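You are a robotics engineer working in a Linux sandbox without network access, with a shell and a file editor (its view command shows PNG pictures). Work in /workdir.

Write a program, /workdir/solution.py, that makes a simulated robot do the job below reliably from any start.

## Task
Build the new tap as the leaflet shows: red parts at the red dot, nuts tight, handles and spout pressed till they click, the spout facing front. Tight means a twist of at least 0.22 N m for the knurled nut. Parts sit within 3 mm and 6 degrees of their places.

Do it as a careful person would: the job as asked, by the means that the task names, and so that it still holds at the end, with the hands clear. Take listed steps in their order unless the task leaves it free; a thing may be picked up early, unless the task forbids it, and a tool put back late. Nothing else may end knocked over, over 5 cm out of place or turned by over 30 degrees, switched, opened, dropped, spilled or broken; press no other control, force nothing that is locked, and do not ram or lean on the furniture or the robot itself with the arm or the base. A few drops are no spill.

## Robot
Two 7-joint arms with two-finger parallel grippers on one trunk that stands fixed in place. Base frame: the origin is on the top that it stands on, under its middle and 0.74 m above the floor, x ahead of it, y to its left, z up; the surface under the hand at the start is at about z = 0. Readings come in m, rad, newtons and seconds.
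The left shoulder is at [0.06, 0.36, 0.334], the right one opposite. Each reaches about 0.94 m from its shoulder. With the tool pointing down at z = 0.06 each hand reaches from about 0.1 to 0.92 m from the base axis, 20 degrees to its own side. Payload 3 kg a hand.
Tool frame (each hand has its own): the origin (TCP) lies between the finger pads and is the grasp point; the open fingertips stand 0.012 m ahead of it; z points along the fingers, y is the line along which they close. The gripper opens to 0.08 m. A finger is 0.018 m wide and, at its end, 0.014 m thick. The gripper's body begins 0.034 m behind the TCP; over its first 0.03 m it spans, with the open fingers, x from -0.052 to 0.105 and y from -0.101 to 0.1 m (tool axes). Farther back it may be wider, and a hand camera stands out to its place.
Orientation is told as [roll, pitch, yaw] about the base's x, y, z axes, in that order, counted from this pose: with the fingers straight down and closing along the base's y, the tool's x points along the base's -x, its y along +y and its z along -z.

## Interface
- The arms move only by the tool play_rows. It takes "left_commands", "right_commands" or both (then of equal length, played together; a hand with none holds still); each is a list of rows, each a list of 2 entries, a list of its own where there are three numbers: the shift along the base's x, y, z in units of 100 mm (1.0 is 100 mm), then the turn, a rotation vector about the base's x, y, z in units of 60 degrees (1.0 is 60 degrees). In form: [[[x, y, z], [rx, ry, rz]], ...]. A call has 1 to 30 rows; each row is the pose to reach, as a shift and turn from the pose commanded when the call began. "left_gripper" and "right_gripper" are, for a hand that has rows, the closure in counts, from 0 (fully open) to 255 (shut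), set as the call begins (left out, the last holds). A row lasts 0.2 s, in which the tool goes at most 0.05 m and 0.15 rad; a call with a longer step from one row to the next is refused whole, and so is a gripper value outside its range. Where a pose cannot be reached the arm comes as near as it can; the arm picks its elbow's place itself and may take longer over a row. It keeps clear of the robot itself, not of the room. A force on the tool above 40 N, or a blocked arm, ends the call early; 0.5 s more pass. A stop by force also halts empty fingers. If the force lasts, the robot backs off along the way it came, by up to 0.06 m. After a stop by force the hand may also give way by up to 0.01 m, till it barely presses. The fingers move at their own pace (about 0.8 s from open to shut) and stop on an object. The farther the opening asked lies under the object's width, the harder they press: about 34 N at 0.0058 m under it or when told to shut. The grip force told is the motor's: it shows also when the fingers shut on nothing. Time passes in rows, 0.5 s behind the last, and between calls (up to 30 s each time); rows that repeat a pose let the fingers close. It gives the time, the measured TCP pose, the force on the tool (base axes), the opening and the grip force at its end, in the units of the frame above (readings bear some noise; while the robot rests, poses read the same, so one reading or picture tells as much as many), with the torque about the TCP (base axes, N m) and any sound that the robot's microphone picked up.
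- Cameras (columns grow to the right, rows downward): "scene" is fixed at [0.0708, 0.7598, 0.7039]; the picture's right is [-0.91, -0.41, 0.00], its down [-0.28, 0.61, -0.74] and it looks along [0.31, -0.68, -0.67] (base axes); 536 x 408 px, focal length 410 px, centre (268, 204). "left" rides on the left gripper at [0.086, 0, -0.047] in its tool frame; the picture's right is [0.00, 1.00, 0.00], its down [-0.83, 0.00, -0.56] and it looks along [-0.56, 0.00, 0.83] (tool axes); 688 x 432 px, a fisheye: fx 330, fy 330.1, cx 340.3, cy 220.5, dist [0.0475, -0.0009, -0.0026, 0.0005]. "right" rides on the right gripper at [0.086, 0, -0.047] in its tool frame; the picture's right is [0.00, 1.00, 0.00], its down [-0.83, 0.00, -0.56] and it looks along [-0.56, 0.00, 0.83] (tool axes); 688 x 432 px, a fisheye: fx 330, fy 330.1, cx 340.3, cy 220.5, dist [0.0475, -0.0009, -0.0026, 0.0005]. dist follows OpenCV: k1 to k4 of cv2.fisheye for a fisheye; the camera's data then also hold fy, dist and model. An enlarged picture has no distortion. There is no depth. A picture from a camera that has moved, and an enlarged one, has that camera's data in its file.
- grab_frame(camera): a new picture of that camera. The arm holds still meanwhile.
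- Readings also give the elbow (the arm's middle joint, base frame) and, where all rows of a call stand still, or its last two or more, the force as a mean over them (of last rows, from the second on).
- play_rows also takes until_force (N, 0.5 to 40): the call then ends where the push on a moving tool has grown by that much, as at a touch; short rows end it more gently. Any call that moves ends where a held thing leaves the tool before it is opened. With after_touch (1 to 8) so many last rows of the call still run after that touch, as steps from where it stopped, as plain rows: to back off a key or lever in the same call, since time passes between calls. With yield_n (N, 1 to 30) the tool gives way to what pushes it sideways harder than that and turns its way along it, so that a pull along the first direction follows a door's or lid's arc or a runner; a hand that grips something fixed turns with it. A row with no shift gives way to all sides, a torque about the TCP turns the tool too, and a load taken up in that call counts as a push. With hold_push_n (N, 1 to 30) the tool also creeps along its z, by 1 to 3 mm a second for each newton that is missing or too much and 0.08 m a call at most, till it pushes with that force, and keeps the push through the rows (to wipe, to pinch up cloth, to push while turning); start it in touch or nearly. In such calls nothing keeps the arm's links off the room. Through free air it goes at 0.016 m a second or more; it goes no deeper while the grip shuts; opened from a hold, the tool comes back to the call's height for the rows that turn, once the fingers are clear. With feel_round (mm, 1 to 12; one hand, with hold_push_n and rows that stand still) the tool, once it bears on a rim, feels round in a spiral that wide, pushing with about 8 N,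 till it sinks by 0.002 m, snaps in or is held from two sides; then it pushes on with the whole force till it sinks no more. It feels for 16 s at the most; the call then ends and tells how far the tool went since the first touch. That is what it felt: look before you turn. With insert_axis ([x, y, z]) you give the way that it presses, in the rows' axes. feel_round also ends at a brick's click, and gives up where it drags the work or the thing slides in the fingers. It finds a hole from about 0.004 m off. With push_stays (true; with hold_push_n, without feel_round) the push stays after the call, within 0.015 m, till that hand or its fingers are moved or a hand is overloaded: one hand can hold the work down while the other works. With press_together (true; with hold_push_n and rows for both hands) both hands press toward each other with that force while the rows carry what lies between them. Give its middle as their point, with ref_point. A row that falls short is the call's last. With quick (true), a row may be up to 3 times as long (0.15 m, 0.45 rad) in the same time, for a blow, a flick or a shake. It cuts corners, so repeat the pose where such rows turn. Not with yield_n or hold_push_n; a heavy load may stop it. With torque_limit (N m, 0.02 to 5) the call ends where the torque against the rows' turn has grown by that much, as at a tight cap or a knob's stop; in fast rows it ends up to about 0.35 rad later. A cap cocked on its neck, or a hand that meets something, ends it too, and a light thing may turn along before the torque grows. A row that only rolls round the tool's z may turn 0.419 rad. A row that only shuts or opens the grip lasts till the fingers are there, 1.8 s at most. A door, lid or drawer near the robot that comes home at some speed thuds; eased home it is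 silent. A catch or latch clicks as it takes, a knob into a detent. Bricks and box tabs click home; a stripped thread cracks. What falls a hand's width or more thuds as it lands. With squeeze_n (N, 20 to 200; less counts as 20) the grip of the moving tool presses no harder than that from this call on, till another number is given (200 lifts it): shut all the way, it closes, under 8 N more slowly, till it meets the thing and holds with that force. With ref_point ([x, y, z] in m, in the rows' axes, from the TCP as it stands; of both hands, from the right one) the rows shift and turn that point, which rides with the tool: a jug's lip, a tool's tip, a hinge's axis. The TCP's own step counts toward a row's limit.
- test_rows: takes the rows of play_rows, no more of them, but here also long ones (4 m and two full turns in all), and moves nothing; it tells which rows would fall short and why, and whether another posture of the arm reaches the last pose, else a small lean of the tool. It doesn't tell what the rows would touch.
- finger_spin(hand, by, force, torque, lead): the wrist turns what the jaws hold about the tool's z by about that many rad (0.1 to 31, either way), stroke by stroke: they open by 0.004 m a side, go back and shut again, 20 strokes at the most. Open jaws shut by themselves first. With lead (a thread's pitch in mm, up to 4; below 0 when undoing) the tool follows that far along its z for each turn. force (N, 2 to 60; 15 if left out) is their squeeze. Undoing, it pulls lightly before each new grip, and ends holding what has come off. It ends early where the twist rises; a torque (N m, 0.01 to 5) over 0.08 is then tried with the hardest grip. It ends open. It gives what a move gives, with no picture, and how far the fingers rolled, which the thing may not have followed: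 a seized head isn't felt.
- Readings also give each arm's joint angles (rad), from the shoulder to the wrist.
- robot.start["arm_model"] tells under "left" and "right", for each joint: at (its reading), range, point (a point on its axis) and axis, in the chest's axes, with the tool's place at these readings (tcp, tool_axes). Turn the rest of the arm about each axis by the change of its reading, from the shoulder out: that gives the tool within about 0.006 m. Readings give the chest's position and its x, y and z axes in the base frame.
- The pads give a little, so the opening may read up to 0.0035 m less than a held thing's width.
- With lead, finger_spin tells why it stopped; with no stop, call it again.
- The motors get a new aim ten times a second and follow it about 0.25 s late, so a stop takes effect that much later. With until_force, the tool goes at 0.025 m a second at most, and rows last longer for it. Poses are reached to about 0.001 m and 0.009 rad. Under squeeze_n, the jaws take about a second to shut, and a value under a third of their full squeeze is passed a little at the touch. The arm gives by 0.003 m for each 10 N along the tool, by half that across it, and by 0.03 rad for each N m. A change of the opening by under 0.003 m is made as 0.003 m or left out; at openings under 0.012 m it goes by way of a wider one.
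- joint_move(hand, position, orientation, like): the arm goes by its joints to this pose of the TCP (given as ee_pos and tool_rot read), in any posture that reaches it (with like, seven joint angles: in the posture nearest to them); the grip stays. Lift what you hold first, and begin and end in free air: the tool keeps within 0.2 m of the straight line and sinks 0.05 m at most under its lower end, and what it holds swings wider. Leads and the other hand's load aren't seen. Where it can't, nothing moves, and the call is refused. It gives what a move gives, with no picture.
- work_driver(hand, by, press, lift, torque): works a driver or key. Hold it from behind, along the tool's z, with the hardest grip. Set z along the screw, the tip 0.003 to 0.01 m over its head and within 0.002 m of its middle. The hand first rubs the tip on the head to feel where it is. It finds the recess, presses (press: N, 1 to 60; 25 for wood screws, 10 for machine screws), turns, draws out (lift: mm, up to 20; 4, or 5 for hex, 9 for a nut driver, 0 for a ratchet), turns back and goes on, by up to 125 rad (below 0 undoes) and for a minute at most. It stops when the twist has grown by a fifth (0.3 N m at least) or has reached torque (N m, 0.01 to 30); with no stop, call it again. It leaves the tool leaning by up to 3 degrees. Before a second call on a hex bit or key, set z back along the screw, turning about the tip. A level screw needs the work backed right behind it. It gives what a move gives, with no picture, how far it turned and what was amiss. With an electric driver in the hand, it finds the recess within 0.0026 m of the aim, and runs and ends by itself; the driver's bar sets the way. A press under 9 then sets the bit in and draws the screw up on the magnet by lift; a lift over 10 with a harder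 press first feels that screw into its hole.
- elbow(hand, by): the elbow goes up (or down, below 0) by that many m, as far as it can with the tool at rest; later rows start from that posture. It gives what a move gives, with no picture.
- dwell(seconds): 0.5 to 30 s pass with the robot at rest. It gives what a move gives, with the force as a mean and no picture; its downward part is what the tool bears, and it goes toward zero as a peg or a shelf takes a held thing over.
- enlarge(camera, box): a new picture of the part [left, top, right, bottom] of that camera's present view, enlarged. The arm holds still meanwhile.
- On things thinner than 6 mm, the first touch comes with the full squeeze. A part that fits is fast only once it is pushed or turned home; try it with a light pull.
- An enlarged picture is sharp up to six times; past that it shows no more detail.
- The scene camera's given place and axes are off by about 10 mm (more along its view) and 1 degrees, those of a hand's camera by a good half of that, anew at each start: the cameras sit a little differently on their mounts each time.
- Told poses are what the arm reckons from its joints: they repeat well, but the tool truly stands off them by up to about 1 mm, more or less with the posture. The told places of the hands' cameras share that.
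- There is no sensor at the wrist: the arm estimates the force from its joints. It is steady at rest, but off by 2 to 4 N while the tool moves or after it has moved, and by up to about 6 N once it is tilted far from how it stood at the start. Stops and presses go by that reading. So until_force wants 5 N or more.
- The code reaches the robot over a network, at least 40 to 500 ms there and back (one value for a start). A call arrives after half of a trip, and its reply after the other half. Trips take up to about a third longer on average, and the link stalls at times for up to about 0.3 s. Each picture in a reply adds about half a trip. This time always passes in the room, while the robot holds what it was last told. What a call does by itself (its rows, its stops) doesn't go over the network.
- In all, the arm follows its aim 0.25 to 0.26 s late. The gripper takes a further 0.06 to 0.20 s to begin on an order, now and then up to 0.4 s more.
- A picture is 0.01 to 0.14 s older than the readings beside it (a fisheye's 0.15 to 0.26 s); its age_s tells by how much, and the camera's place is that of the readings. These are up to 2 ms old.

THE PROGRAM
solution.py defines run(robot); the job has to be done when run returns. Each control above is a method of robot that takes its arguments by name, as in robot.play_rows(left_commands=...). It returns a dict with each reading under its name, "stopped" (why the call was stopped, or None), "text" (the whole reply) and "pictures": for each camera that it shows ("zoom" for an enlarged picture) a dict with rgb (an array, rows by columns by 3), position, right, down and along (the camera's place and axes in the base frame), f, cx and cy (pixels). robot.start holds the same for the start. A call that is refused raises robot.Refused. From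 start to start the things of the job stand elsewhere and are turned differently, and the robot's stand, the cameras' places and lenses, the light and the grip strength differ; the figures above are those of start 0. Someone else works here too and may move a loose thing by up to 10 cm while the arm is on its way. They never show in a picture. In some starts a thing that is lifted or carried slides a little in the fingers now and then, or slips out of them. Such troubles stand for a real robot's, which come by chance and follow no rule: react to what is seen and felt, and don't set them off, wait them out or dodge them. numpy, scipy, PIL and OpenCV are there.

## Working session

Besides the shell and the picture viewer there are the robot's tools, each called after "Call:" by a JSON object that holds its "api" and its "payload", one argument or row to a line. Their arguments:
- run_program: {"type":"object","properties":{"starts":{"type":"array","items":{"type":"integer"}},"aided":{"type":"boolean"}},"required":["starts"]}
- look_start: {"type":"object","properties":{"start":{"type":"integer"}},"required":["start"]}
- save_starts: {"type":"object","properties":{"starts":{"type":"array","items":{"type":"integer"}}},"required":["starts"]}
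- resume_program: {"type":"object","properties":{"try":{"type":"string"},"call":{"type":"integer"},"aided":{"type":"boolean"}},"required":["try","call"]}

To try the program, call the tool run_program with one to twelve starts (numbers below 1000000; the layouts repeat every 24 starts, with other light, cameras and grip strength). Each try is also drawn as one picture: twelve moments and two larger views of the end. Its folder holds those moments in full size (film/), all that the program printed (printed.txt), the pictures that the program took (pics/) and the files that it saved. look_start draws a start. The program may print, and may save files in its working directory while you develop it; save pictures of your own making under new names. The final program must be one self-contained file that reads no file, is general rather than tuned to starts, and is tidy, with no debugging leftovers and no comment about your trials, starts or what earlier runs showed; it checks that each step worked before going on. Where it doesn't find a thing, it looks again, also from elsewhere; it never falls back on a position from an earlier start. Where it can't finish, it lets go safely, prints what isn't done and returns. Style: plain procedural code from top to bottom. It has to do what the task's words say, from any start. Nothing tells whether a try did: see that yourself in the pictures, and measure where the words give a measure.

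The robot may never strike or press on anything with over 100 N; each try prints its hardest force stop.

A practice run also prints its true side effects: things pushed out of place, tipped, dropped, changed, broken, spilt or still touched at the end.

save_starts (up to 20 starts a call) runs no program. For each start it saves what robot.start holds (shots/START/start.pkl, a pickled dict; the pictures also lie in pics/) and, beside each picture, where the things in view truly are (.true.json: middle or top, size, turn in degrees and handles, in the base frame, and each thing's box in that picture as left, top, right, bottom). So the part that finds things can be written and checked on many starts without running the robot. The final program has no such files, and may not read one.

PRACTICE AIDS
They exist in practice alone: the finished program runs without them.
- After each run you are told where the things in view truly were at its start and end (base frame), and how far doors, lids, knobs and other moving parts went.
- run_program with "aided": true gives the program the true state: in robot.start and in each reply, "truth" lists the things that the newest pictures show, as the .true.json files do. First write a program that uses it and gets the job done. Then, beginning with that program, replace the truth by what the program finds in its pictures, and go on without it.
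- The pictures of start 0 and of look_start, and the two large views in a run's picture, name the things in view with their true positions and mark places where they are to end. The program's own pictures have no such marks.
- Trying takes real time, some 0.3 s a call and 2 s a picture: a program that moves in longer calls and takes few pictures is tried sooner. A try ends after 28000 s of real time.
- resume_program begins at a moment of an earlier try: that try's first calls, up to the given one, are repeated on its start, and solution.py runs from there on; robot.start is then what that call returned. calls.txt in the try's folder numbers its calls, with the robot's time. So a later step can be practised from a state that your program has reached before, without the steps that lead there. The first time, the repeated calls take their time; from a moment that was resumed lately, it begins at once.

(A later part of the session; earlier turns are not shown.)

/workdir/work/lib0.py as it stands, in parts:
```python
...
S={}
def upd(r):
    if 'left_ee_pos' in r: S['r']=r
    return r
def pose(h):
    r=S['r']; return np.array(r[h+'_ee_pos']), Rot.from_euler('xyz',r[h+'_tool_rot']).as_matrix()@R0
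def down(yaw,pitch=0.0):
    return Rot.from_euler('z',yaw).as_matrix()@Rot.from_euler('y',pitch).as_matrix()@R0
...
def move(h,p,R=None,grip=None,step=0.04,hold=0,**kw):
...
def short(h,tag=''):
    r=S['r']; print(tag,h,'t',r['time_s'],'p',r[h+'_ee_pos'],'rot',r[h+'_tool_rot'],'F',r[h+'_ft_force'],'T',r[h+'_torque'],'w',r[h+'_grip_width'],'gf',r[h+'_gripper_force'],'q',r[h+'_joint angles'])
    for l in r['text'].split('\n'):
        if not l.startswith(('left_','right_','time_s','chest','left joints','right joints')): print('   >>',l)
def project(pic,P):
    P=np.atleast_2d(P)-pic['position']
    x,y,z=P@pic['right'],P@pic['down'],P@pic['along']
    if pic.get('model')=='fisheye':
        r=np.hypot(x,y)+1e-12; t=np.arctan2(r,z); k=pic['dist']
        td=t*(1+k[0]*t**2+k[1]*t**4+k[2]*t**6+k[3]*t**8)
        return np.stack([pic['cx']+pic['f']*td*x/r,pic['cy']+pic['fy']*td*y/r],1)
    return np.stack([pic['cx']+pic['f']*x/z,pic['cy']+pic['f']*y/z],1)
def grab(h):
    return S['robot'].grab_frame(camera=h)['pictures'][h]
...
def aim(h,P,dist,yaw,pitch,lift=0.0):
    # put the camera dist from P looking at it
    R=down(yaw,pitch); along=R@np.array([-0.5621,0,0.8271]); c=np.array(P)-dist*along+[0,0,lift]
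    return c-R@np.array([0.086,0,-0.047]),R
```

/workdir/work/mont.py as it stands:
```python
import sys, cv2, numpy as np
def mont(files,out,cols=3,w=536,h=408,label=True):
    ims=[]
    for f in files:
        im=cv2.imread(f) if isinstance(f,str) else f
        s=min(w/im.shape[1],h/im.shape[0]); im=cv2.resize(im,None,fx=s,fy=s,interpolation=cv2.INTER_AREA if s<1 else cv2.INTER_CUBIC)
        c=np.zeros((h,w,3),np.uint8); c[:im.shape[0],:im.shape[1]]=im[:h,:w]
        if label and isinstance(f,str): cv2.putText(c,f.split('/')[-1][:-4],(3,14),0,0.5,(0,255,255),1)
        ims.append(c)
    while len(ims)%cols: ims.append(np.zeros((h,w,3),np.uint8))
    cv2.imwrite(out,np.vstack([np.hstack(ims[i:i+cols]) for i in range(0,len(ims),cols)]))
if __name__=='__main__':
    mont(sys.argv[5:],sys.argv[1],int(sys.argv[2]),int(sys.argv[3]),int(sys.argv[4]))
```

View /workdir/work/m.png

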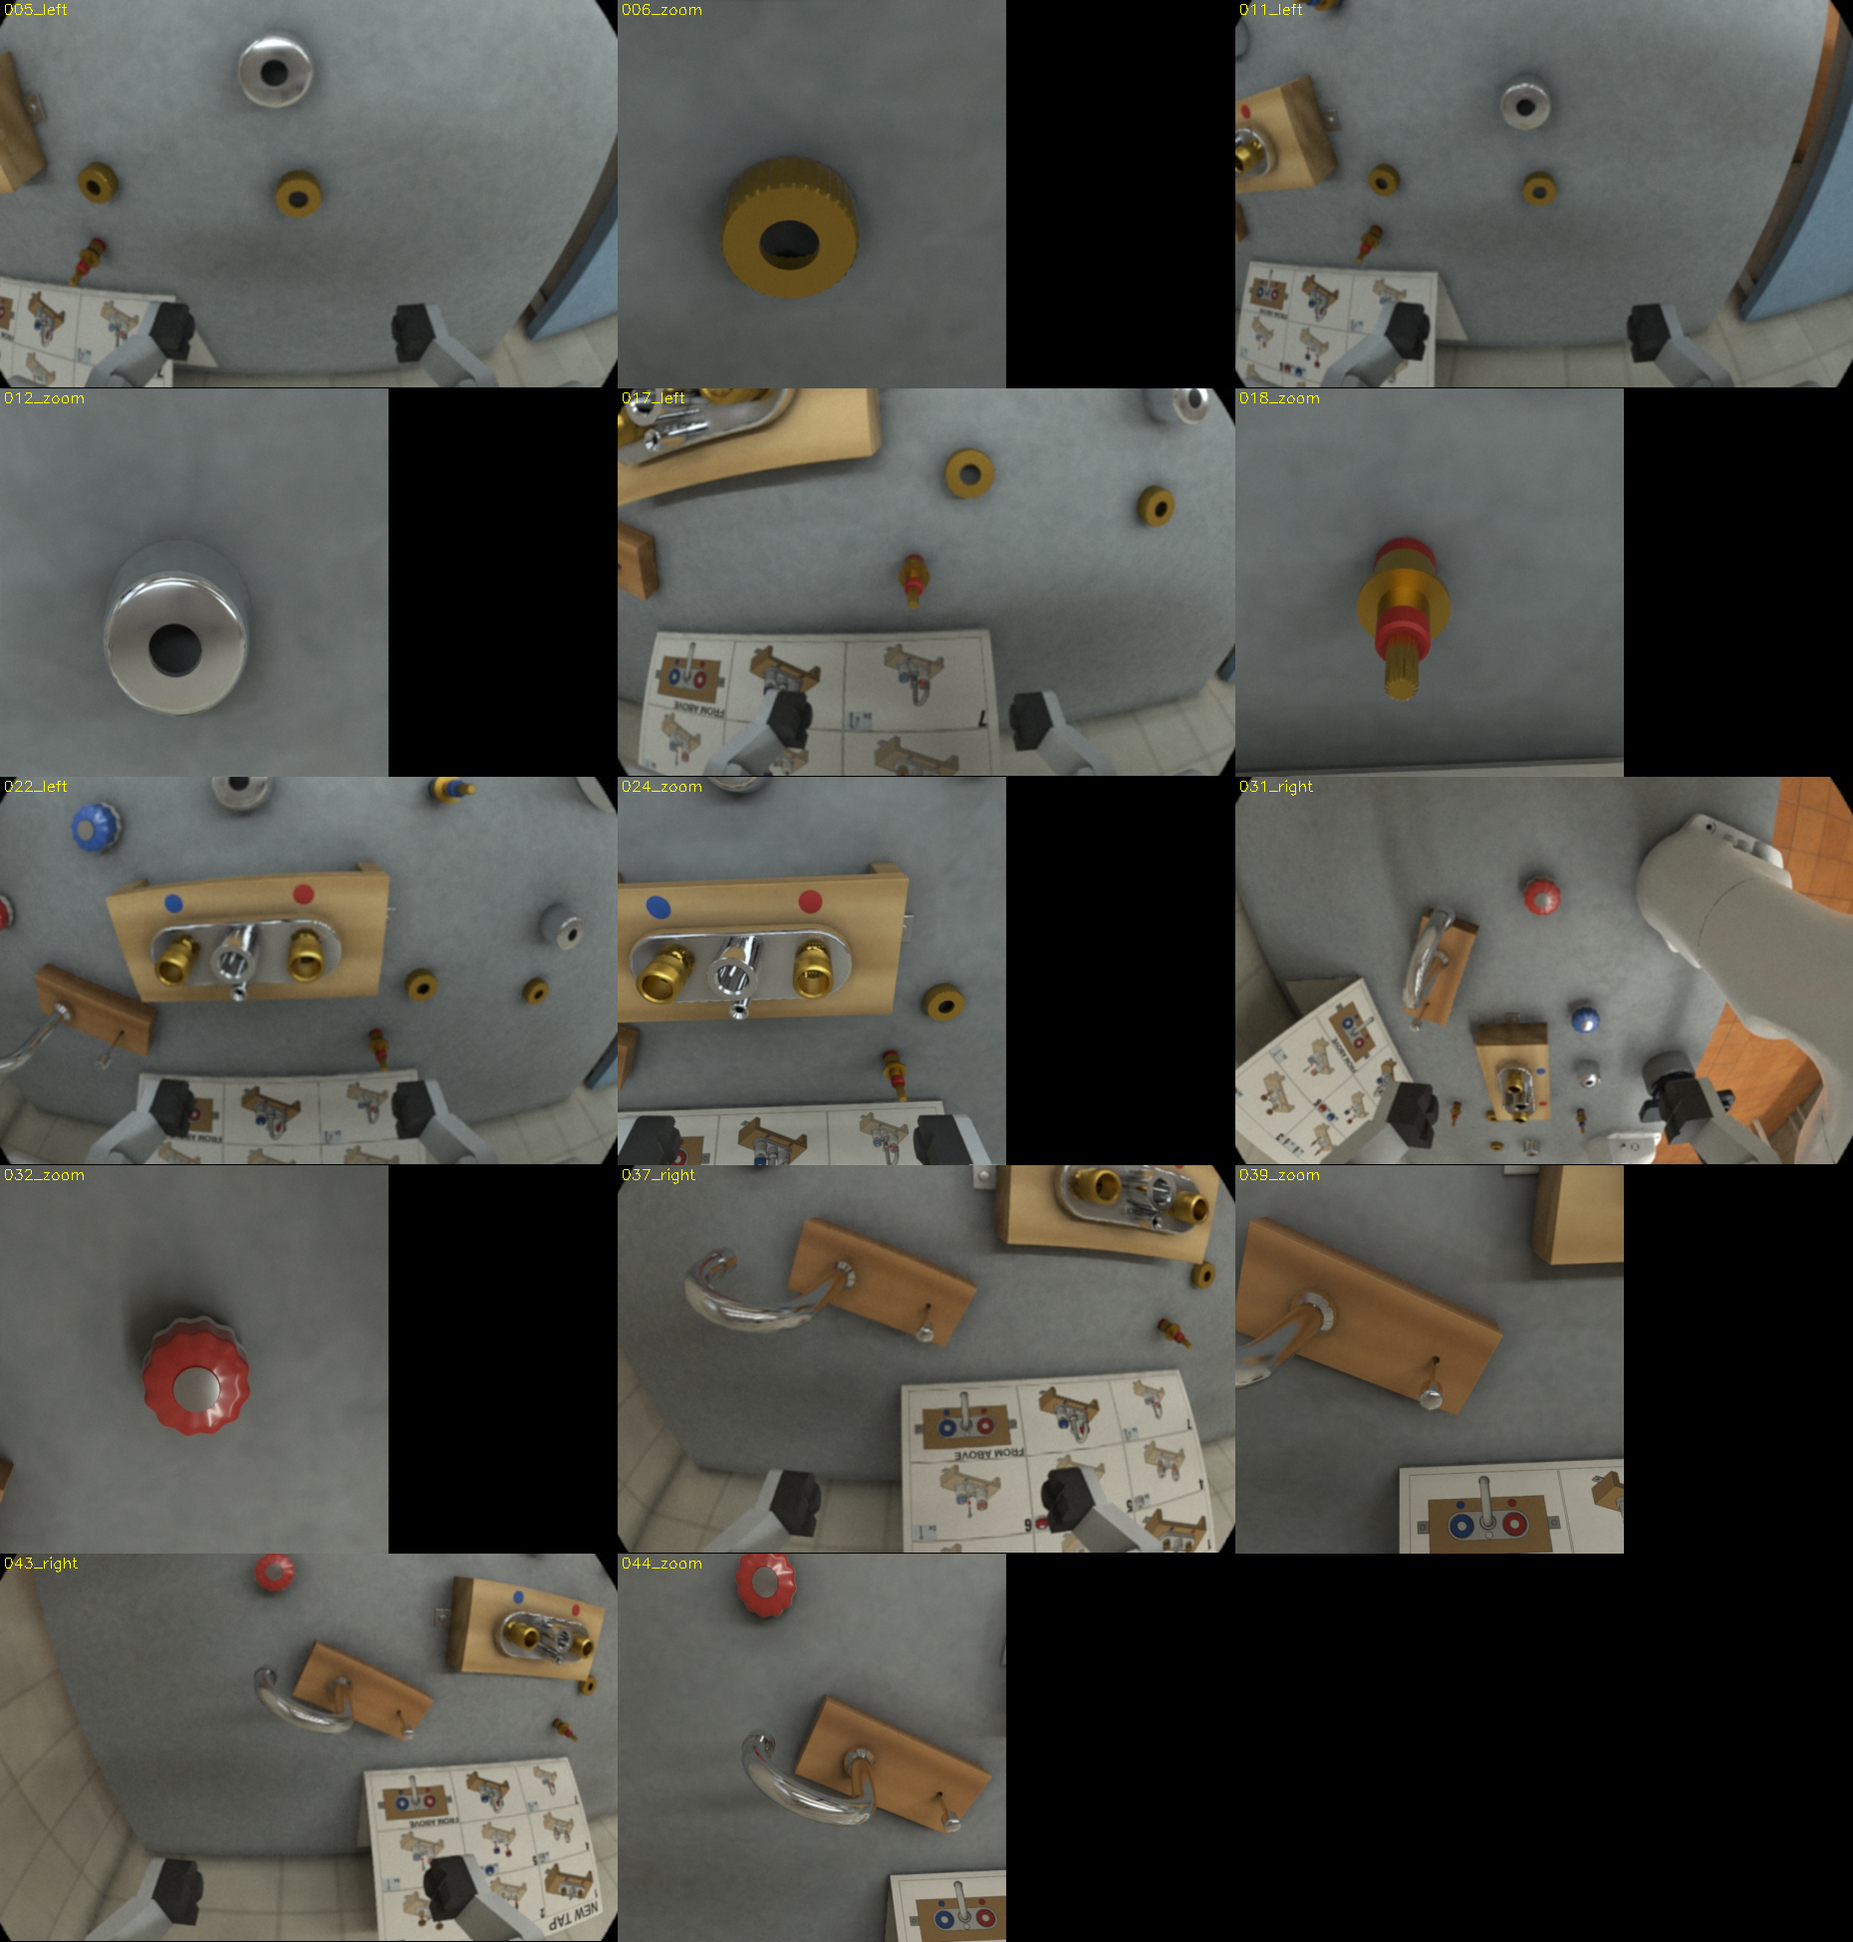

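```bash
cd /workdir; cat work/lib0.py > solution.py; cat >> solution.py <<'E'
def run(robot):
    S['robot']=robot; upd(robot.start)
    data=[]
    def keep(tag,h,pic):
        p,R=pose(h); data.append(dict(tag=tag,h=h,p=p,R=R,w=S['r'][h+'_grip_width'],pic=pic,q=S['r'][h+'_joint angles']))
    h='left'
    move(h,[0.42,0.3,0.3],down(0))
    for g in (0,100,180,255):
        move(h,[0.42,0.3,0.3],down(0),grip=g,hold=5); short(h)
        keep('fing',h,grab(h))
        keep('fingz',h,robot.enlarge(camera=h,box=[250,300,430,432] if g>150 else [130,290,330,432])['pictures']['zoom'])
    P=np.array([0.30,0.005,0.08])
    move(h,[0.35,0.1,0.3],down(0),grip=0)
    for yaw,pitch,dist in ((0,0,0.2),(0,0.45,0.24),(-0.8,0,0.2),(-1.57,0,0.22),(-1.57,0.5,0.24),(-2.4,0.1,0.24),(-3.14,0.2,0.27),(-1.57,0.2,0.27),(0,0.2,0.27),(0.8,0,0.22),(1.4,0,0.22),(0,-0.4,0.24)):
        p,R=aim(h,P,dist,yaw,pitch)
        move(h,p,R,hold=1); short(h)
        pic=grab(h); keep('body',h,pic); keep('bodyz',h,robot.enlarge(camera=h,box=[200,125,480,305])['pictures']['zoom'])
    pickle.dump(data,open('data.pkl','wb'))
E
```

```text
(no output)
```

Call:
{"api": "run_program", "payload": {
  "starts": [3],
  "aided": true
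}}

```text
start 3: the program ran to its end; ended at 52 s after 50 calls; force stops 0; side effects: none; picture: runs/006_start3/film.png
truly, at the start (base frame, m): red valve middle [0.437, 0.126, 0.03], turned -113.0 degrees; chrome shroud middle [0.274, 0.328, 0.018], turned 62.0 degrees; blue valve middle [0.159, 0.149, 0.03], turned 154.0 degrees; chrome shroud middle [0.162, -0.01, 0.018], turned -4.0 degrees; lift rod middle [0.417, -0.192, 0.046], turned -114.0 degrees; knurled nut middle [0.358, 0.165, 0.008], turned -121.0 degrees; red tap handle middle [0.248, -0.345, 0.016], turned -55.0 degrees; knurled nut middle [0.37, 0.34, 0.008], turned -79.0 degrees; blue tap handle middle [0.181, -0.151, 0.016], turned 148.0 degrees; curved spout middle [0.363, -0.31, 0.083], turned -24.0 degrees; leaflet middle [0.617, -0.006, 0.133], turned -87.0 degrees; parts block middle [0.396, -0.236, 0.014], turned -114.0 degrees
truly, at the end (base frame, m): red valve middle [0.437, 0.126, 0.03], turned -113.0 degrees; chrome shroud middle [0.274, 0.328, 0.018], turned 62.0 degrees; blue valve middle [0.159, 0.149, 0.03], turned 154.0 degrees; chrome shroud middle [0.162, -0.01, 0.018], turned -4.0 degrees; lift rod middle [0.417, -0.192, 0.046], turned -114.0 degrees; knurled nut middle [0.358, 0.165, 0.008], turned -121.0 degrees; red tap handle middle [0.248, -0.345, 0.016], turned -55.0 degrees; knurled nut middle [0.37, 0.34, 0.008], turned -79.0 degrees; blue tap handle middle [0.181, -0.151, 0.016], turned 148.0 degrees; curved spout middle [0.363, -0.31, 0.083], turned -24.0 degrees; parts block middle [0.396, -0.236, 0.014], turned -114.0 degrees; leaflet middle [0.617, -0.006, 0.133], turned -87.0 degrees
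1 q [0.182, -0.534, -0.014, 2.683, -0.009, 0.993, 0.175]
 left t 9.6 p [0.4199, 0.3002, 0.3003] rot [0.0, 0.0, 0.0] F [-0.5, 1.8, -0.5] T [-0.17, -0.15, 0.1] w 0.024 gf 0.0 q [0.182, -0.534, -0.016, 2.683, -0.01, 0.993, 0.173]
 left t 12.6 p [0.42, 0.3, 0.2994] rot [0.0, 0.0, 0.0] F [-0.7, 1.6, 0.4] T [-0.15, -0.03, 0.16] w 0.0 gf 25.0 q [0.182, -0.534, -0.016, 2.684, -0.01, 0.99, 0.173]
 left t 16.9 p [0.2739, 0.0056, 0.1988] rot [-0.004, -0.002, -0.005] F [-0.5, 2.4, 1.3] T [-0.18, 0.0, 0.23] w 0.0799 gf 0.1 q [0.473, -0.209, 0.576, 2.66, 0.185, 0.661, 0.888]
 left t 19.4 p [0.3222, 0.0052, 0.2374] rot [-0.005, 0.448, -0.005] F [-1.9, 1.6, 0.2] T [-0.17, -0.12, 0.12] w 0.0799 gf 0.1 q [0.407, -0.017, 0.405, 2.321, 0.358, 1.178, 0.611]
 left t 22.4 p [0.2812, 0.0233, 0.1993] rot [0.0, 0.001, -0.791] F [0.5, 0.4, 0.4] T [0.13, 0.16, 0.13] w 0.0799 gf 0.0 q [0.525, -0.232, 0.485, 2.69, 0.175, 0.667, 0.07]
 left t 25.3 p [0.3002, 0.0428, 0.2144] rot [0.005, 0.002, -1.576] F [0.1, 2.5, -0.5] T [-0.37, -0.08, -0.03] w 0.0799 gf 0.1 q [0.611, -0.274, 0.328, 2.698, 0.127, 0.705, -0.745]
 left t 27.7 p [0.3001, -0.0253, 0.2367] rot [-0.003, 0.495, -1.567] F [0.7, 1.6, 1.2] T [-0.2, 0.21, 0.08] w 0.0799 gf 0.0 q [0.614, 0.115, 0.496, 2.162, -0.265, 1.346, -0.325]
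 left t 30.9 p [0.325, 0.0288, 0.2351] rot [0.003, 0.106, -2.398] F [1.1, 1.2, 2.3] T [-0.13, 0.14, 0.14] w 0.0799 gf 0.0 q [0.599, -0.234, 0.333, 2.594, -0.044, 0.777, -1.443]
 left t 33.7 p [0.3289, 0.0041, 0.2663] rot [0.0, 0.195, -3.139] F [0.4, 2.9, 0.7] T [-0.17, 0.01, -0.02] w 0.0799 gf 0.0 q [0.696, -0.274, 0.269, 2.58, -0.133, 0.719, -2.086]
 left t 37.9 p [0.3005, 0.0349, 0.2656] rot [0.0, 0.201, -1.574] F [0.0, 0.6, 0.3] T [-0.02, -0.16, 0.2] w 0.0799 gf 0.1 q [0.513, -0.283, 0.456, 2.505, 0.005, 1.054, -0.635]
 left t 42.1 p [0.2705, 0.0055, 0.2655] rot [-0.007, 0.201, 0.0] F [0.2, 2.3, 2.1] T [-0.08, 0.11, 0.18] w 0.0799 gf 0.0 q [0.4, -0.305, 0.562, 2.512, 0.379, 1.042, 0.714]
 left t 45.1 p [0.2736, -0.0225, 0.2156] rot [0.004, 0.0, 0.801] F [-1.6, 2.9, 2.5] T [-0.24, 0.01, 0.06] w 0.0799 gf 0.0 q [0.248, -0.208, 0.827, 2.562, 0.229, 0.737, 1.695]
 left t 47.8 p [0.2932, -0.0316, 0.2148] rot [0.002, 0.002, 1.398] F [-1.1, 3.6, -0.2] T [-0.39, 0.06, 0.21] w 0.0799 gf 0.1 q [-0.286, -0.36, 1.333, 2.492, 0.499, 0.805, 2.066]
 left t 51.7 p [0.1959, 0.0043, 0.2005] rot [-0.002, -0.4, 0.0] F [0.8, 1.8, 0.2] T [0.0, 0.13, 0.03] w 0.0799 gf 0.1 q [0.293, -0.627, 1.185, 2.829, 0.356, 0.538, 1.117]
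```

```bash
cd /workdir; ls runs/006_start3; python3 - <<'E'
import pickle,sys,cv2
sys.path.insert(0,'work')
from mont import mont
D=pickle.load(open('runs/006_start3/data.pkl','rb'))
for d in D[:10]: print(d['tag'],d['w'],d['pic']['rgb'].shape,d['pic']['f'],d['pic']['cx'],d['pic']['cy'])
mont([d['pic']['rgb'][:,:,::-1] for d in D[:8]][1::2]+[D[0]['pic']['rgb'][:,:,::-1],D[6]['pic']['rgb'][:,:,::-1]],'work/m.png',3,520,400)
mont([d['pic']['rgb'][:,:,::-1] for d in D[8:] if d['tag']=='bodyz'],'work/m2.png',4,432,432)
E
```

```text
calls.txt
data.pkl
film
film.png
pics
printed.txt
solution.py
fing 0.08 (432, 688, 3) 330.0 340.3 220.5
fingz 0.08 (688, 688, 3) 849.8 714.8 -106.3
fing 0.049 (432, 688, 3) 330.0 340.3 220.5
fingz 0.049 (688, 688, 3) 849.8 714.8 -106.3
fing 0.024 (432, 688, 3) 330.0 340.3 220.5
fingz 0.024 (688, 688, 3) 1082.2 345.1 -192.6
fing 0.0 (432, 688, 3) 330.0 340.3 220.5
fingz 0.0 (688, 688, 3) 1082.2 345.1 -192.6
body 0.0799 (432, 688, 3) 330.0 340.3 220.5
bodyz 0.0799 (688, 688, 3) 749.3 344.7 357.9
```

View /workdir/work/m.png

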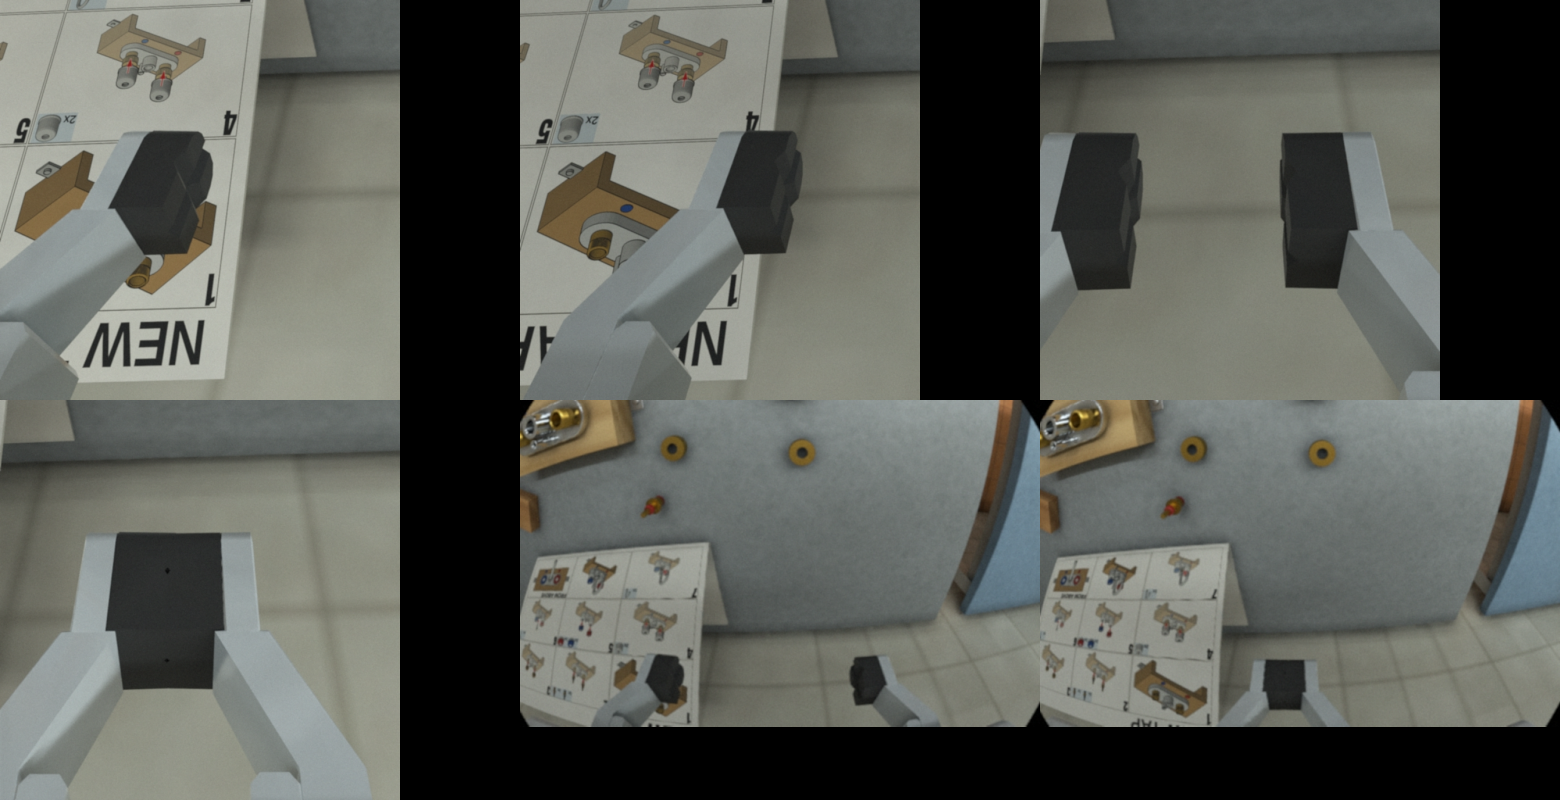

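View /workdir/work/m2.png

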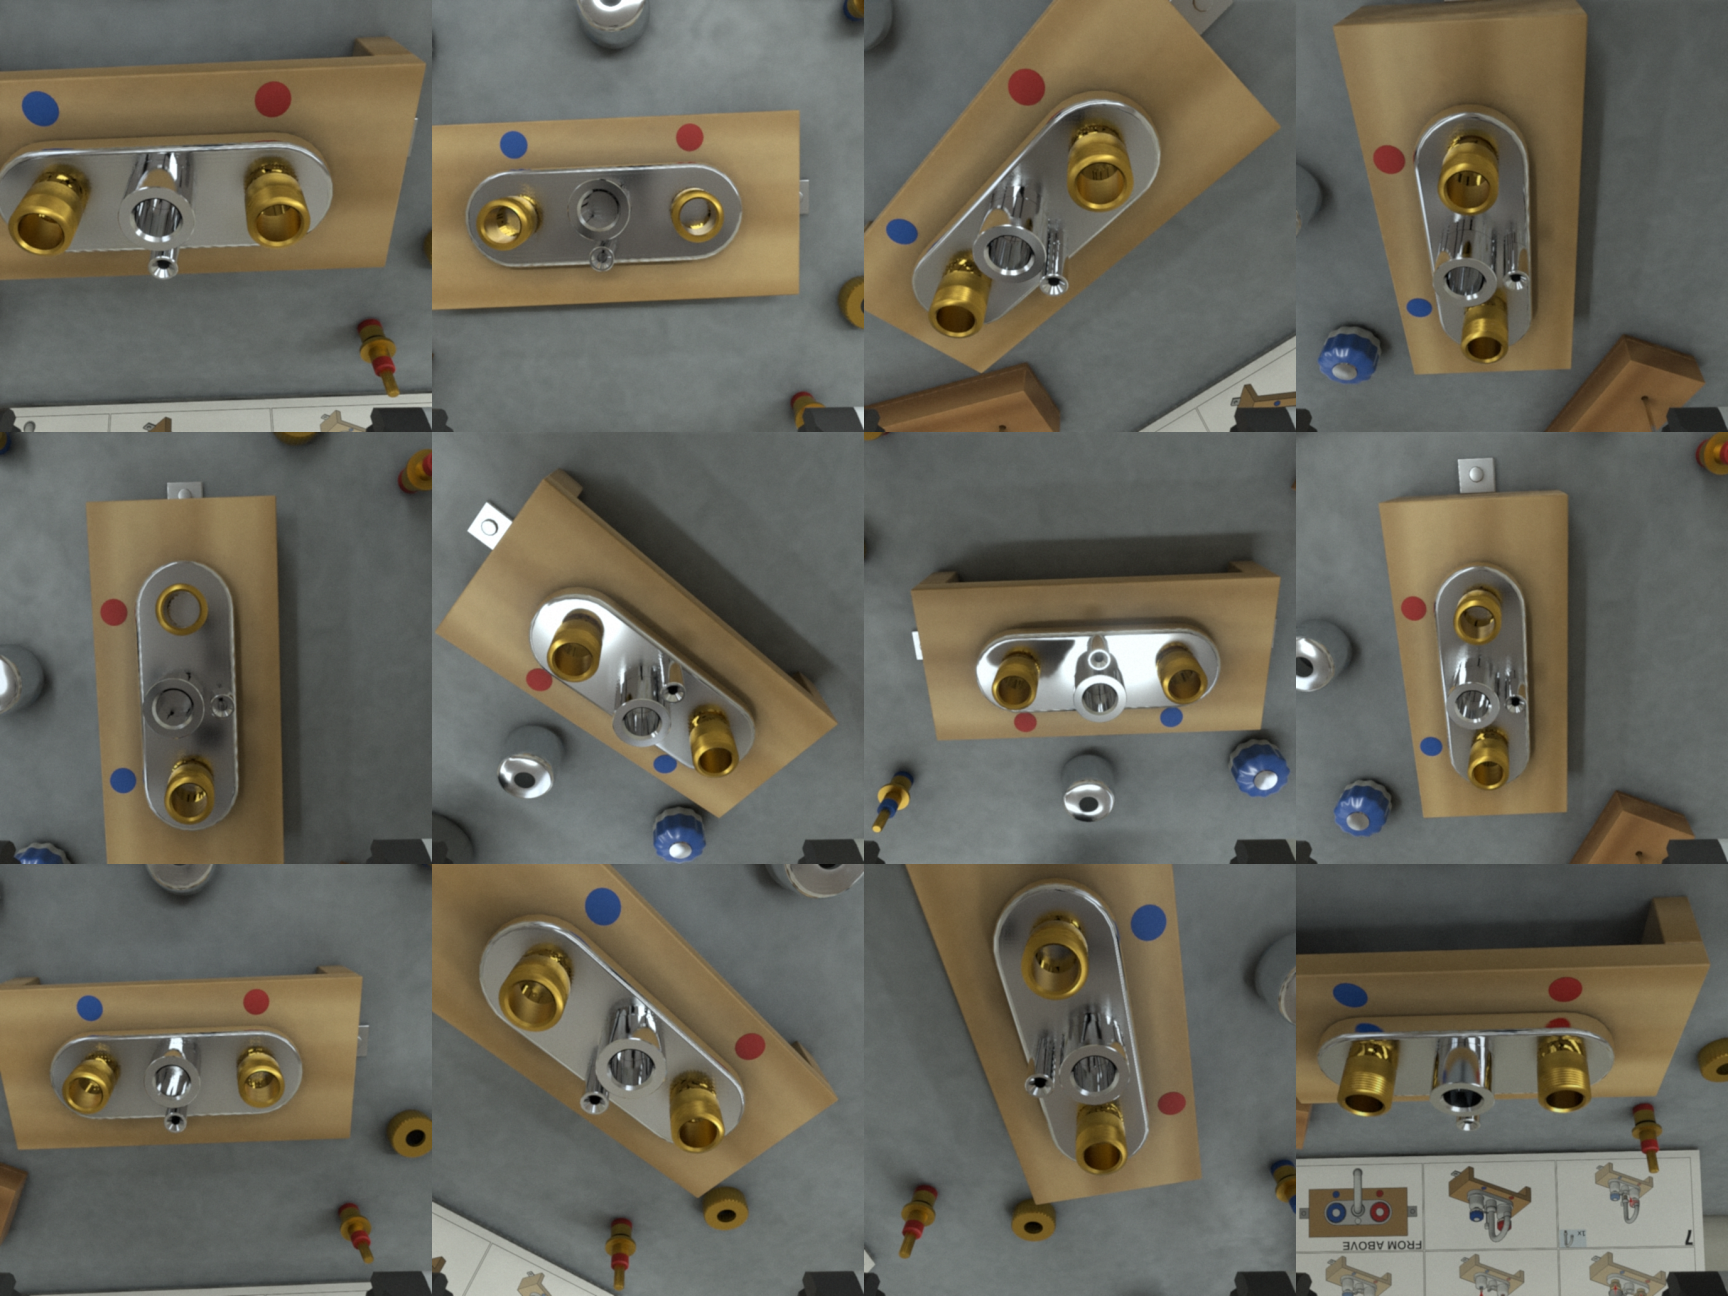

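```bash
cd /workdir; cat > work/ba0.py <<'E'
import pickle,sys,cv2,numpy as np
sys.path.insert(0,'work')
from lib0 import *
from scipy.optimize import least_squares
D=pickle.load(open('runs/006_start3/data.pkl','rb'))
def camR(pic): return np.stack([pic['right'],pic['down'],pic['along']],1)
for d in D[8:16:2]:
    print(d['R'].T@(d['pic']['position']-d['p']), (d['R'].T@camR(d['pic'])).T.ravel())
def dot(pic,P,col):
    u,v=project(pic,P)[0]; im=pic['rgb'].astype(float)
    s=im.sum(2)+1
    c=(im[...,0]-im[...,1])/s if col=='r' else (im[...,2]-im[...,0])/s
    m=(c>(0.27 if col=='r' else 0.1)).astype(np.uint8)
    n,lab,st,ce=cv2.connectedComponentsWithStats(m)
    best=None
    for i in range(1,n):
        if st[i,4]>40 and (best is None or np.hypot(*(ce[i]-[u,v]))<np.hypot(*(ce[best]-[u,v]))): best=i
    if best is None or np.hypot(*(ce[best]-[u,v]))>0.12*pic['f']: return None
    cn=max(cv2.findContours((lab==best).astype(np.uint8),0,1)[0],key=len)
    e=cv2.fitEllipse(cn)
    if abs(np.pi*(e[1][0]+1)*(e[1][1]+1)/4/st[best,4]-1)>0.05: return None
    return ce[best]
def ray(pic,uv):
    x=(uv[0]-pic['cx'])/pic['f']; y=(uv[1]-pic['cy'])/pic.get('fy',pic['f'])
    if pic.get('model')=='fisheye':
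        td=np.hypot(x,y); t=td; k=pic['dist']
        for _ in range(8): t=td/(1+k[0]*t**2+k[1]*t**4+k[2]*t**6+k[3]*t**8)
        return np.array([np.sin(t)*x/td,np.sin(t)*y/td,np.cos(t)])
    v=np.array([x,y,1]); return v/np.linalg.norm(v)
obs=[]
for i,d in enumerate(D):
    if d['tag'] in('body','bodyz'):
        for j,(P,c) in enumerate((([0.255,0.04,0.05],'r'),([0.255,-0.06,0.05],'b'))):
            uv=dot(d['pic'],P,c)
            if uv is not None: obs.append((i,j,ray(d['pic'],uv),d['tag']))
def res(x,obs):
    out=[]; dR=Rot.from_rotvec(x[3:6]).as_matrix()
    for i,j,r,_ in obs:
        pic=D[i]['pic']; C=camR(pic); pos=pic['position']+C@x[:3]; C=C@dR
        v=C.T@(x[6+3*j:9+3*j]-pos); out.append((v/v[2]-r/r[2])[:2]*v[2]*1000)
    return np.concatenate(out)
if __name__=='__main__':
  for tag in ('body','bodyz'):
    o=[a for a in obs if a[3]==tag]
    s=least_squares(res,np.r_[np.zeros(6),0.255,0.04,0.05,0.255,-0.06,0.05],args=(o,))
    print(tag,len(o),s.x,np.sqrt(np.mean(s.fun**2)), np.linalg.norm(s.x[6:9]-s.x[9:]))
    print(np.sqrt(np.diag(np.linalg.inv(s.jac.T@s.jac)))*0.3)
    print(np.round(s.fun,2))
E
python3 work/ba0.py
```

```text
[ 0.0866 -0.0014 -0.0481] [ 0.0018  1.     -0.0003 -0.8273  0.0013 -0.5617 -0.5617  0.0012  0.8273]
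[ 0.0865 -0.0007 -0.048 ] [ 0.0016  1.      0.0002 -0.8272  0.0014 -0.5618 -0.5618  0.0008  0.8272]
[ 0.086  -0.0003 -0.0481] [ 0.0019  1.     -0.0001 -0.8277  0.0015 -0.5611 -0.5611  0.0012  0.8278]
[ 0.0866 -0.0007 -0.048 ] [ 0.003   1.     -0.0006 -0.8266  0.0021 -0.5629 -0.5628  0.0022  0.8265]
body 24 [ 0.0047 -0.0074 -0.0094  0.0021  0.011  -0.0036  0.2452  0.035   0.0504  0.2499 -0.0668  0.0505] 0.26907290518945615 0.10192622280409273
[0.0006 0.0007 0.0024 0.0021 0.002  0.0062 0.0005 0.0005 0.0005 0.0008 0.0006 0.0005]
[ 1.08  0.17  0.84  0.14  0.1  -0.1   0.14 -0.03 -0.38 -0.02 -0.34 -0.07 -0.34 -0.05 -0.2  -0.06  0.11 -0.02  0.24 -0.04  0.26  0.09 -0.05  0.28  0.1  -0.13  0.05  0.33 -0.12 -0.06  0.18 -0.28 -0.17
  0.13 -0.25  0.2  -0.09 -0.01 -0.3  -0.05 -0.18 -0.32 -0.11 -0.19 -0.27  0.11 -0.29 -0.04]
bodyz 24 [ 0.0037 -0.0074 -0.0084  0.0044  0.0127 -0.0022  0.2453  0.0351  0.0502  0.2499 -0.0666  0.0502] 0.12529373009467912 0.10174019207957267
[0.0005 0.0007 0.0024 0.0021 0.002  0.0062 0.0005 0.0005 0.0005 0.0008 0.0006 0.0005]
[ 0.32  0.09  0.15  0.11  0.05 -0.16  0.19 -0.12 -0.06 -0.19 -0.17 -0.07 -0.05  0.04 -0.01  0.    0.02  0.02  0.11 -0.06  0.28  0.04  0.27  0.    0.03  0.   -0.04  0.15 -0.15 -0.04 -0.13 -0.09 -0.09
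  0.1  -0.13  0.14 -0.04  0.14 -0.05  0.17 -0.13 -0.07 -0.03 -0.01 -0.1  -0.03 -0.22 -0.15]
```

```bash
cd /workdir; python3 - <<'E'
import pickle,sys,numpy as np
sys.path.insert(0,'work')
from lib0 import *
for h in ('left','right'):
    A=[];B=[];C=[]
    for s in range(24):
        d=pickle.load(open(f'shots/{s}/start.pkl','rb')); S['r']=d
        p,R=pose(h); pic=d['pictures'][h]
        M=np.stack([pic['right'],pic['down'],pic['along']],1)
        A.append(np.r_[R.T@(pic['position']-p),(R.T@M).T.ravel()])
        am=d['arm_model'][h]; tcp=np.array(am['tcp'])+[0,0,0.334]; Ra=np.array(am['tool_axes']).T
        B.append(np.r_[Ra.T@(pic['position']-tcp),(Ra.T@M).T.ravel()]); C.append(p-tcp)
    np.set_printoptions(precision=5)
    print(h,np.mean(A,0),np.std(A,0),np.mean(B,0),np.std(B,0),np.mean(C,0),np.std(C,0),sep='\n')
E
```

```text
left
[ 0.08654 -0.00056 -0.04803  0.00018  1.      -0.0002  -0.82697  0.00004 -0.56223 -0.56223  0.00029  0.82697]
[0.00012 0.00016 0.00018 0.00099 0.      0.00085 0.0005  0.00095 0.00074 0.00074 0.00091 0.0005 ]
[ 0.08654 -0.00052 -0.04803  0.0001   1.      -0.00009 -0.82699  0.00004 -0.5622  -0.5622   0.00016  0.82699]
[0.00013 0.00016 0.00014 0.00106 0.      0.0008  0.00052 0.00093 0.00078 0.00078 0.00095 0.00052]
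[-0.       0.00002 -0.     ]
[0.00011 0.00022 0.00008]
right
[ 0.08539 -0.00069 -0.04772 -0.00004  1.      -0.00033 -0.82698 -0.00021 -0.56223 -0.56223  0.00023  0.82698]
[0.00014 0.00015 0.00016 0.00105 0.      0.00087 0.00054 0.001   0.00081 0.00081 0.00095 0.00055]
[ 0.08542 -0.00063 -0.04767  0.00005  1.      -0.00017 -0.827   -0.00004 -0.5622  -0.5622   0.00015  0.827  ]
[0.00017 0.00017 0.0001  0.00102 0.      0.00081 0.0005  0.0009  0.00074 0.00074 0.00094 0.0005 ]
[-0.00003  0.00007 -0.00005]
[0.00014 0.00018 0.0001 ]
```

```bash
cd /workdir; cat > work/geo0.py <<'E'
import sys; sys.path.insert(0,'work')
from ba0 import *
o=[a for a in obs if a[3]=='bodyz']
s=least_squares(res,np.r_[np.zeros(6),0.255,0.04,0.05,0.255,-0.06,0.05],args=(o,)); X=s.x
def fix(pic,X=X):
    C=camR(pic); q=dict(pic); q['position']=pic['position']+C@X[:3]; C=C@Rot.from_rotvec(X[3:6]).as_matrix()
    q['right'],q['down'],q['along']=C.T; return q
r,b=X[6:9],X[9:12]; mid=(r+b)/2; U=(r-b); U[2]=0; U/=np.linalg.norm(U); V=np.array([U[1],-U[0],0]); mid[2]=0
pics=[fix(d['pic']) for d in D if d['tag']=='bodyz']
def W(v,u,z): return mid+np.multiply.outer(v,V)+np.multiply.outer(u,U)+np.multiply.outer(z,[0,0,1])
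def rect(pic,v0,u0,z,hv,hu,res):
    vv,uu=np.meshgrid(np.arange(v0-hv,v0+hv+1e-9,res),np.arange(u0-hu,u0+hu+1e-9,res),indexing='ij')
    uv=project(pic,W(vv.ravel(),uu.ravel(),np.full(vv.size,z))).astype(np.float32).reshape(*vv.shape,2)
    return cv2.remap(pic['rgb'],uv[...,0],uv[...,1],cv2.INTER_CUBIC)
def ringscore(v0,u0,z,rad,pics=pics):
    a=np.linspace(0,2*np.pi,90,endpoint=False); sc=[]
    for p in pics:
        vals=[]
        for dr in (-0.0003,0.0003):
            uv=project(p,W(v0+(rad+dr)*np.cos(a),u0+(rad+dr)*np.sin(a),np.full(90,z))).astype(np.float32)
            vals.append(cv2.remap(p['rgb'].astype(np.float32),uv[None,:,0],uv[None,:,1],cv2.INTER_LINEAR)[0])
        sc.append(np.sqrt(np.linalg.norm(vals[0]-vals[1],axis=1)).mean())
    return np.mean(sc)
if __name__=='__main__':
    from scipy.optimize import minimize
    for name,v0,u0,rads in (('red',0.04,0.0508,(0.010,0.0135)),('blue',0.04,-0.0508,(0.010,0.0135)),('mid',0.04,0,(0.009,0.012,0.016)),('rod',0.063,0,(0.003,0.006))):
        best=[]
        for z in np.arange(0.08,0.12,0.002):
            st=np.array([rect(p,v0,u0,z,0.018 if name!='rod' else 0.008,0.018 if name!='rod' else 0.008,0.0003) for p in pics]).astype(np.float32)
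            g=np.array([np.sqrt(np.hypot(cv2.Sobel(a,-1,1,0),cv2.Sobel(a,-1,0,1)).sum(2)) for a in st])
            best.append((g.mean(0).std(),z))
        print(name,sorted(best)[-3:])
    rows=[]
    for z in (0.05,0.064,0.092,0.098):
        st=np.array([rect(p,0.04,0,z,0.06,0.125,0.0003) for p in pics]).astype(np.float32)
        im=np.median(st,0).astype(np.uint8)[:,:,::-1].copy()
        for k in range(-12,13): cv2.line(im,(int((0.125+k*0.01)/0.0003),0),(int((0.125+k*0.01)/0.0003),12 if k%5 else 25),(0,255,0))
        for k in range(-2,11): cv2.line(im,(0,int((0.02+k*0.01)/0.0003)),(12 if k%5 else 25,int((0.02+k*0.01)/0.0003)),(0,255,0))
        rows.append(im)
    cv2.imwrite('work/m.png',np.vstack([np.hstack(rows[:2]),np.hstack(rows[2:])]))
E
python3 work/geo0.py
```

```text
[ 0.0866 -0.0014 -0.0481] [ 0.0018  1.     -0.0003 -0.8273  0.0013 -0.5617 -0.5617  0.0012  0.8273]
[ 0.0865 -0.0007 -0.048 ] [ 0.0016  1.      0.0002 -0.8272  0.0014 -0.5618 -0.5618  0.0008  0.8272]
[ 0.086  -0.0003 -0.0481] [ 0.0019  1.     -0.0001 -0.8277  0.0015 -0.5611 -0.5611  0.0012  0.8278]
[ 0.0866 -0.0007 -0.048 ] [ 0.003   1.     -0.0006 -0.8266  0.0021 -0.5629 -0.5628  0.0022  0.8265]
red [(np.float32(2.4136024), np.float64(0.08800000000000001)), (np.float32(2.7321544), np.float64(0.08600000000000001)), (np.float32(2.8255525), np.float64(0.084))]
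blue [(np.float32(2.4489841), np.float64(0.08800000000000001)), (np.float32(2.812631), np.float64(0.08600000000000001)), (np.float32(2.8353612), np.float64(0.084))]
mid [(np.float32(2.8104002), np.float64(0.09000000000000001)), (np.float32(3.4472842), np.float64(0.08600000000000001)), (np.float32(3.7849386), np.float64(0.08800000000000001))]
rod [(np.float32(3.990896), np.float64(0.084)), (np.float32(4.200469), np.float64(0.08600000000000001)), (np.float32(4.2424355), np.float64(0.08800000000000001))]
```

View /workdir/work/m.png

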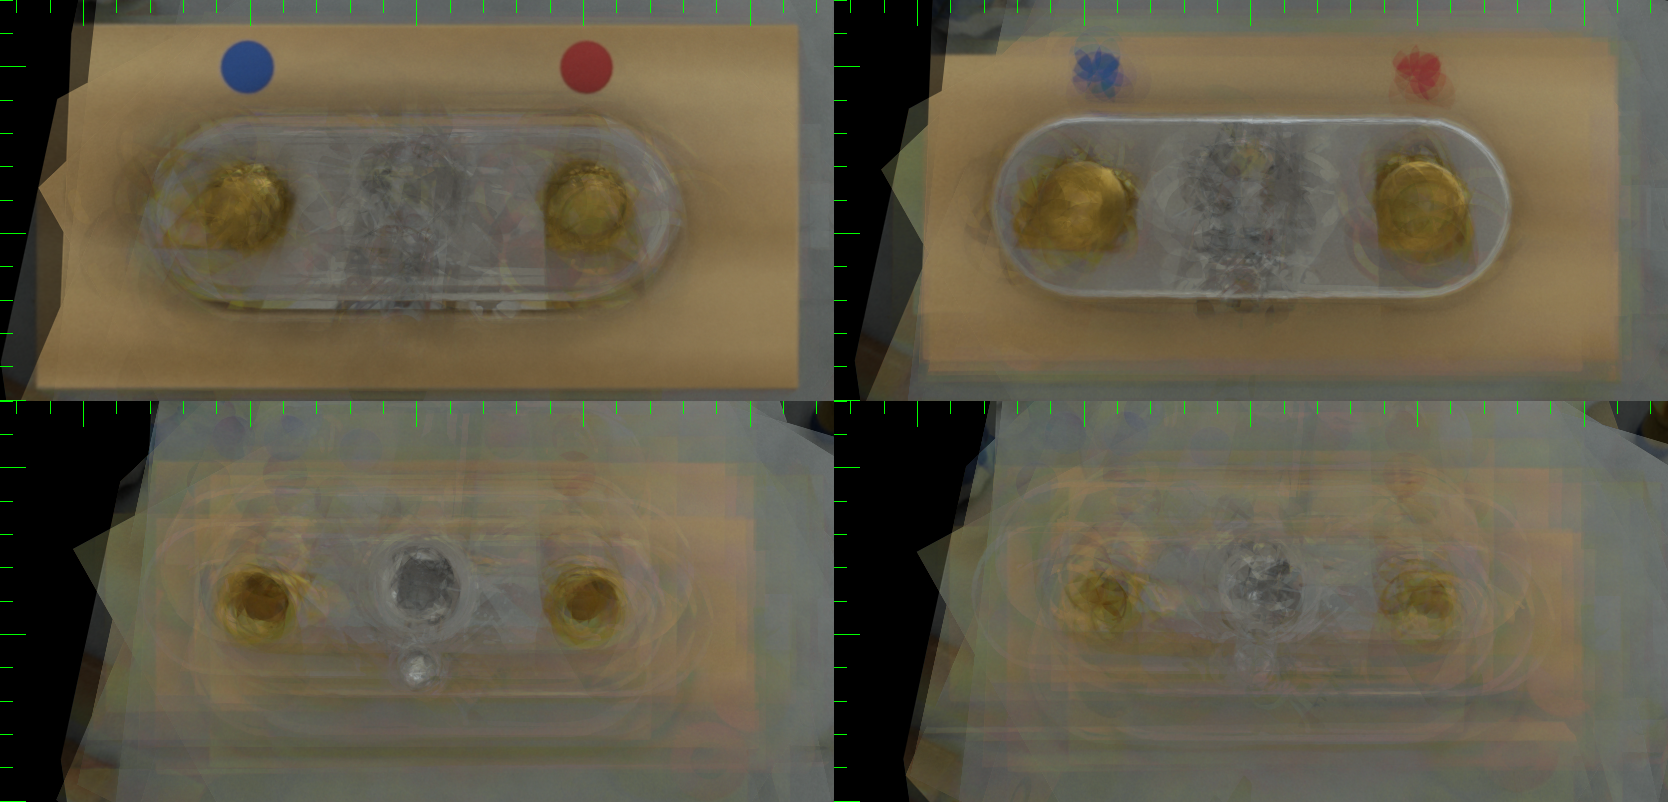

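```bash
cd /workdir; sed -i 's/^for d in D\[8:16:2\]:/for d in []:/' work/ba0.py; cat > work/geo1.py <<'E'
import sys; sys.path.insert(0,'work')
from geo0 import *
from scipy.optimize import minimize
import itertools
fp=[p['rgb'].astype(np.float32) for p in pics]
a=np.linspace(0,2*np.pi,90,endpoint=False)
def sc(x):
    v0,u0,z,rad=np.array(x)/1000; s=[]
    for p,im in zip(pics,fp):
        vals=[]
        for dr in (-0.0003,0.0003):
            uv=project(p,W(v0+(rad+dr)*np.cos(a),u0+(rad+dr)*np.sin(a),np.full(90,z))).astype(np.float32)
            vals.append(cv2.remap(im,uv[None,:,0],uv[None,:,1],cv2.INTER_LINEAR)[0])
        s.append(np.sqrt(np.linalg.norm(vals[0]-vals[1],axis=1)).mean())
    return -np.mean(s)
for name,x0 in (('red',[42,50.8,85]),('blue',[42,-50.8,85]),('hub',[37,0,88]),('rod',[62,0,87])):
    rs=np.arange(2,18,0.25); ss=np.array([sc(x0+[r]) for r in rs])
    for i in range(1,len(rs)-1):
        if ss[i]<ss[i-1] and ss[i]<ss[i+1] and ss[i]<np.median(ss)*1.05:
            x=np.array(x0+[rs[i]]); o=minimize(sc,x,method='Nelder-Mead',options=dict(initial_simplex=np.vstack([x,x+0.6*np.eye(4)]),xatol=0.02))
            print(name,np.round(o.x,2),round(o.fun,2))
rows=[]
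for u0,v0,z in ((0.0508,0.042,0.085),(0,0.037,0.088),(0,0.062,0.087)):
    st=np.array([rect(p,v0,u0,z,0.02,0.02,0.0001) for p in pics]).astype(np.float32)
    rows.append(np.median(st,0).astype(np.uint8)[:,:,::-1].copy())
cv2.imwrite('work/m.png',np.hstack(rows))
E
python3 work/geo1.py
```

```text
red [41.89 51.   84.14  9.77] -6.36
red [41.97 50.76 86.04 10.56] -6.14
red [42.08 50.75 84.55 13.26] -5.44
blue [ 41.59 -50.77  84.37   9.66] -6.36
blue [ 41.59 -50.77  84.36   9.66] -6.36
blue [ 41.96 -50.98  84.48  13.27] -5.18
hub [36.03 -0.12 85.69  9.63] -7.28
hub [36.03 -0.13 85.69  9.64] -7.28
hub [35.91  0.11 87.48 15.99] -5.36
hub [35.92  0.1  87.48 15.99] -5.37
rod [61.89  0.25 87.03  6.17] -5.92
rod [62.01 -0.51 87.55 10.43] -2.76
```

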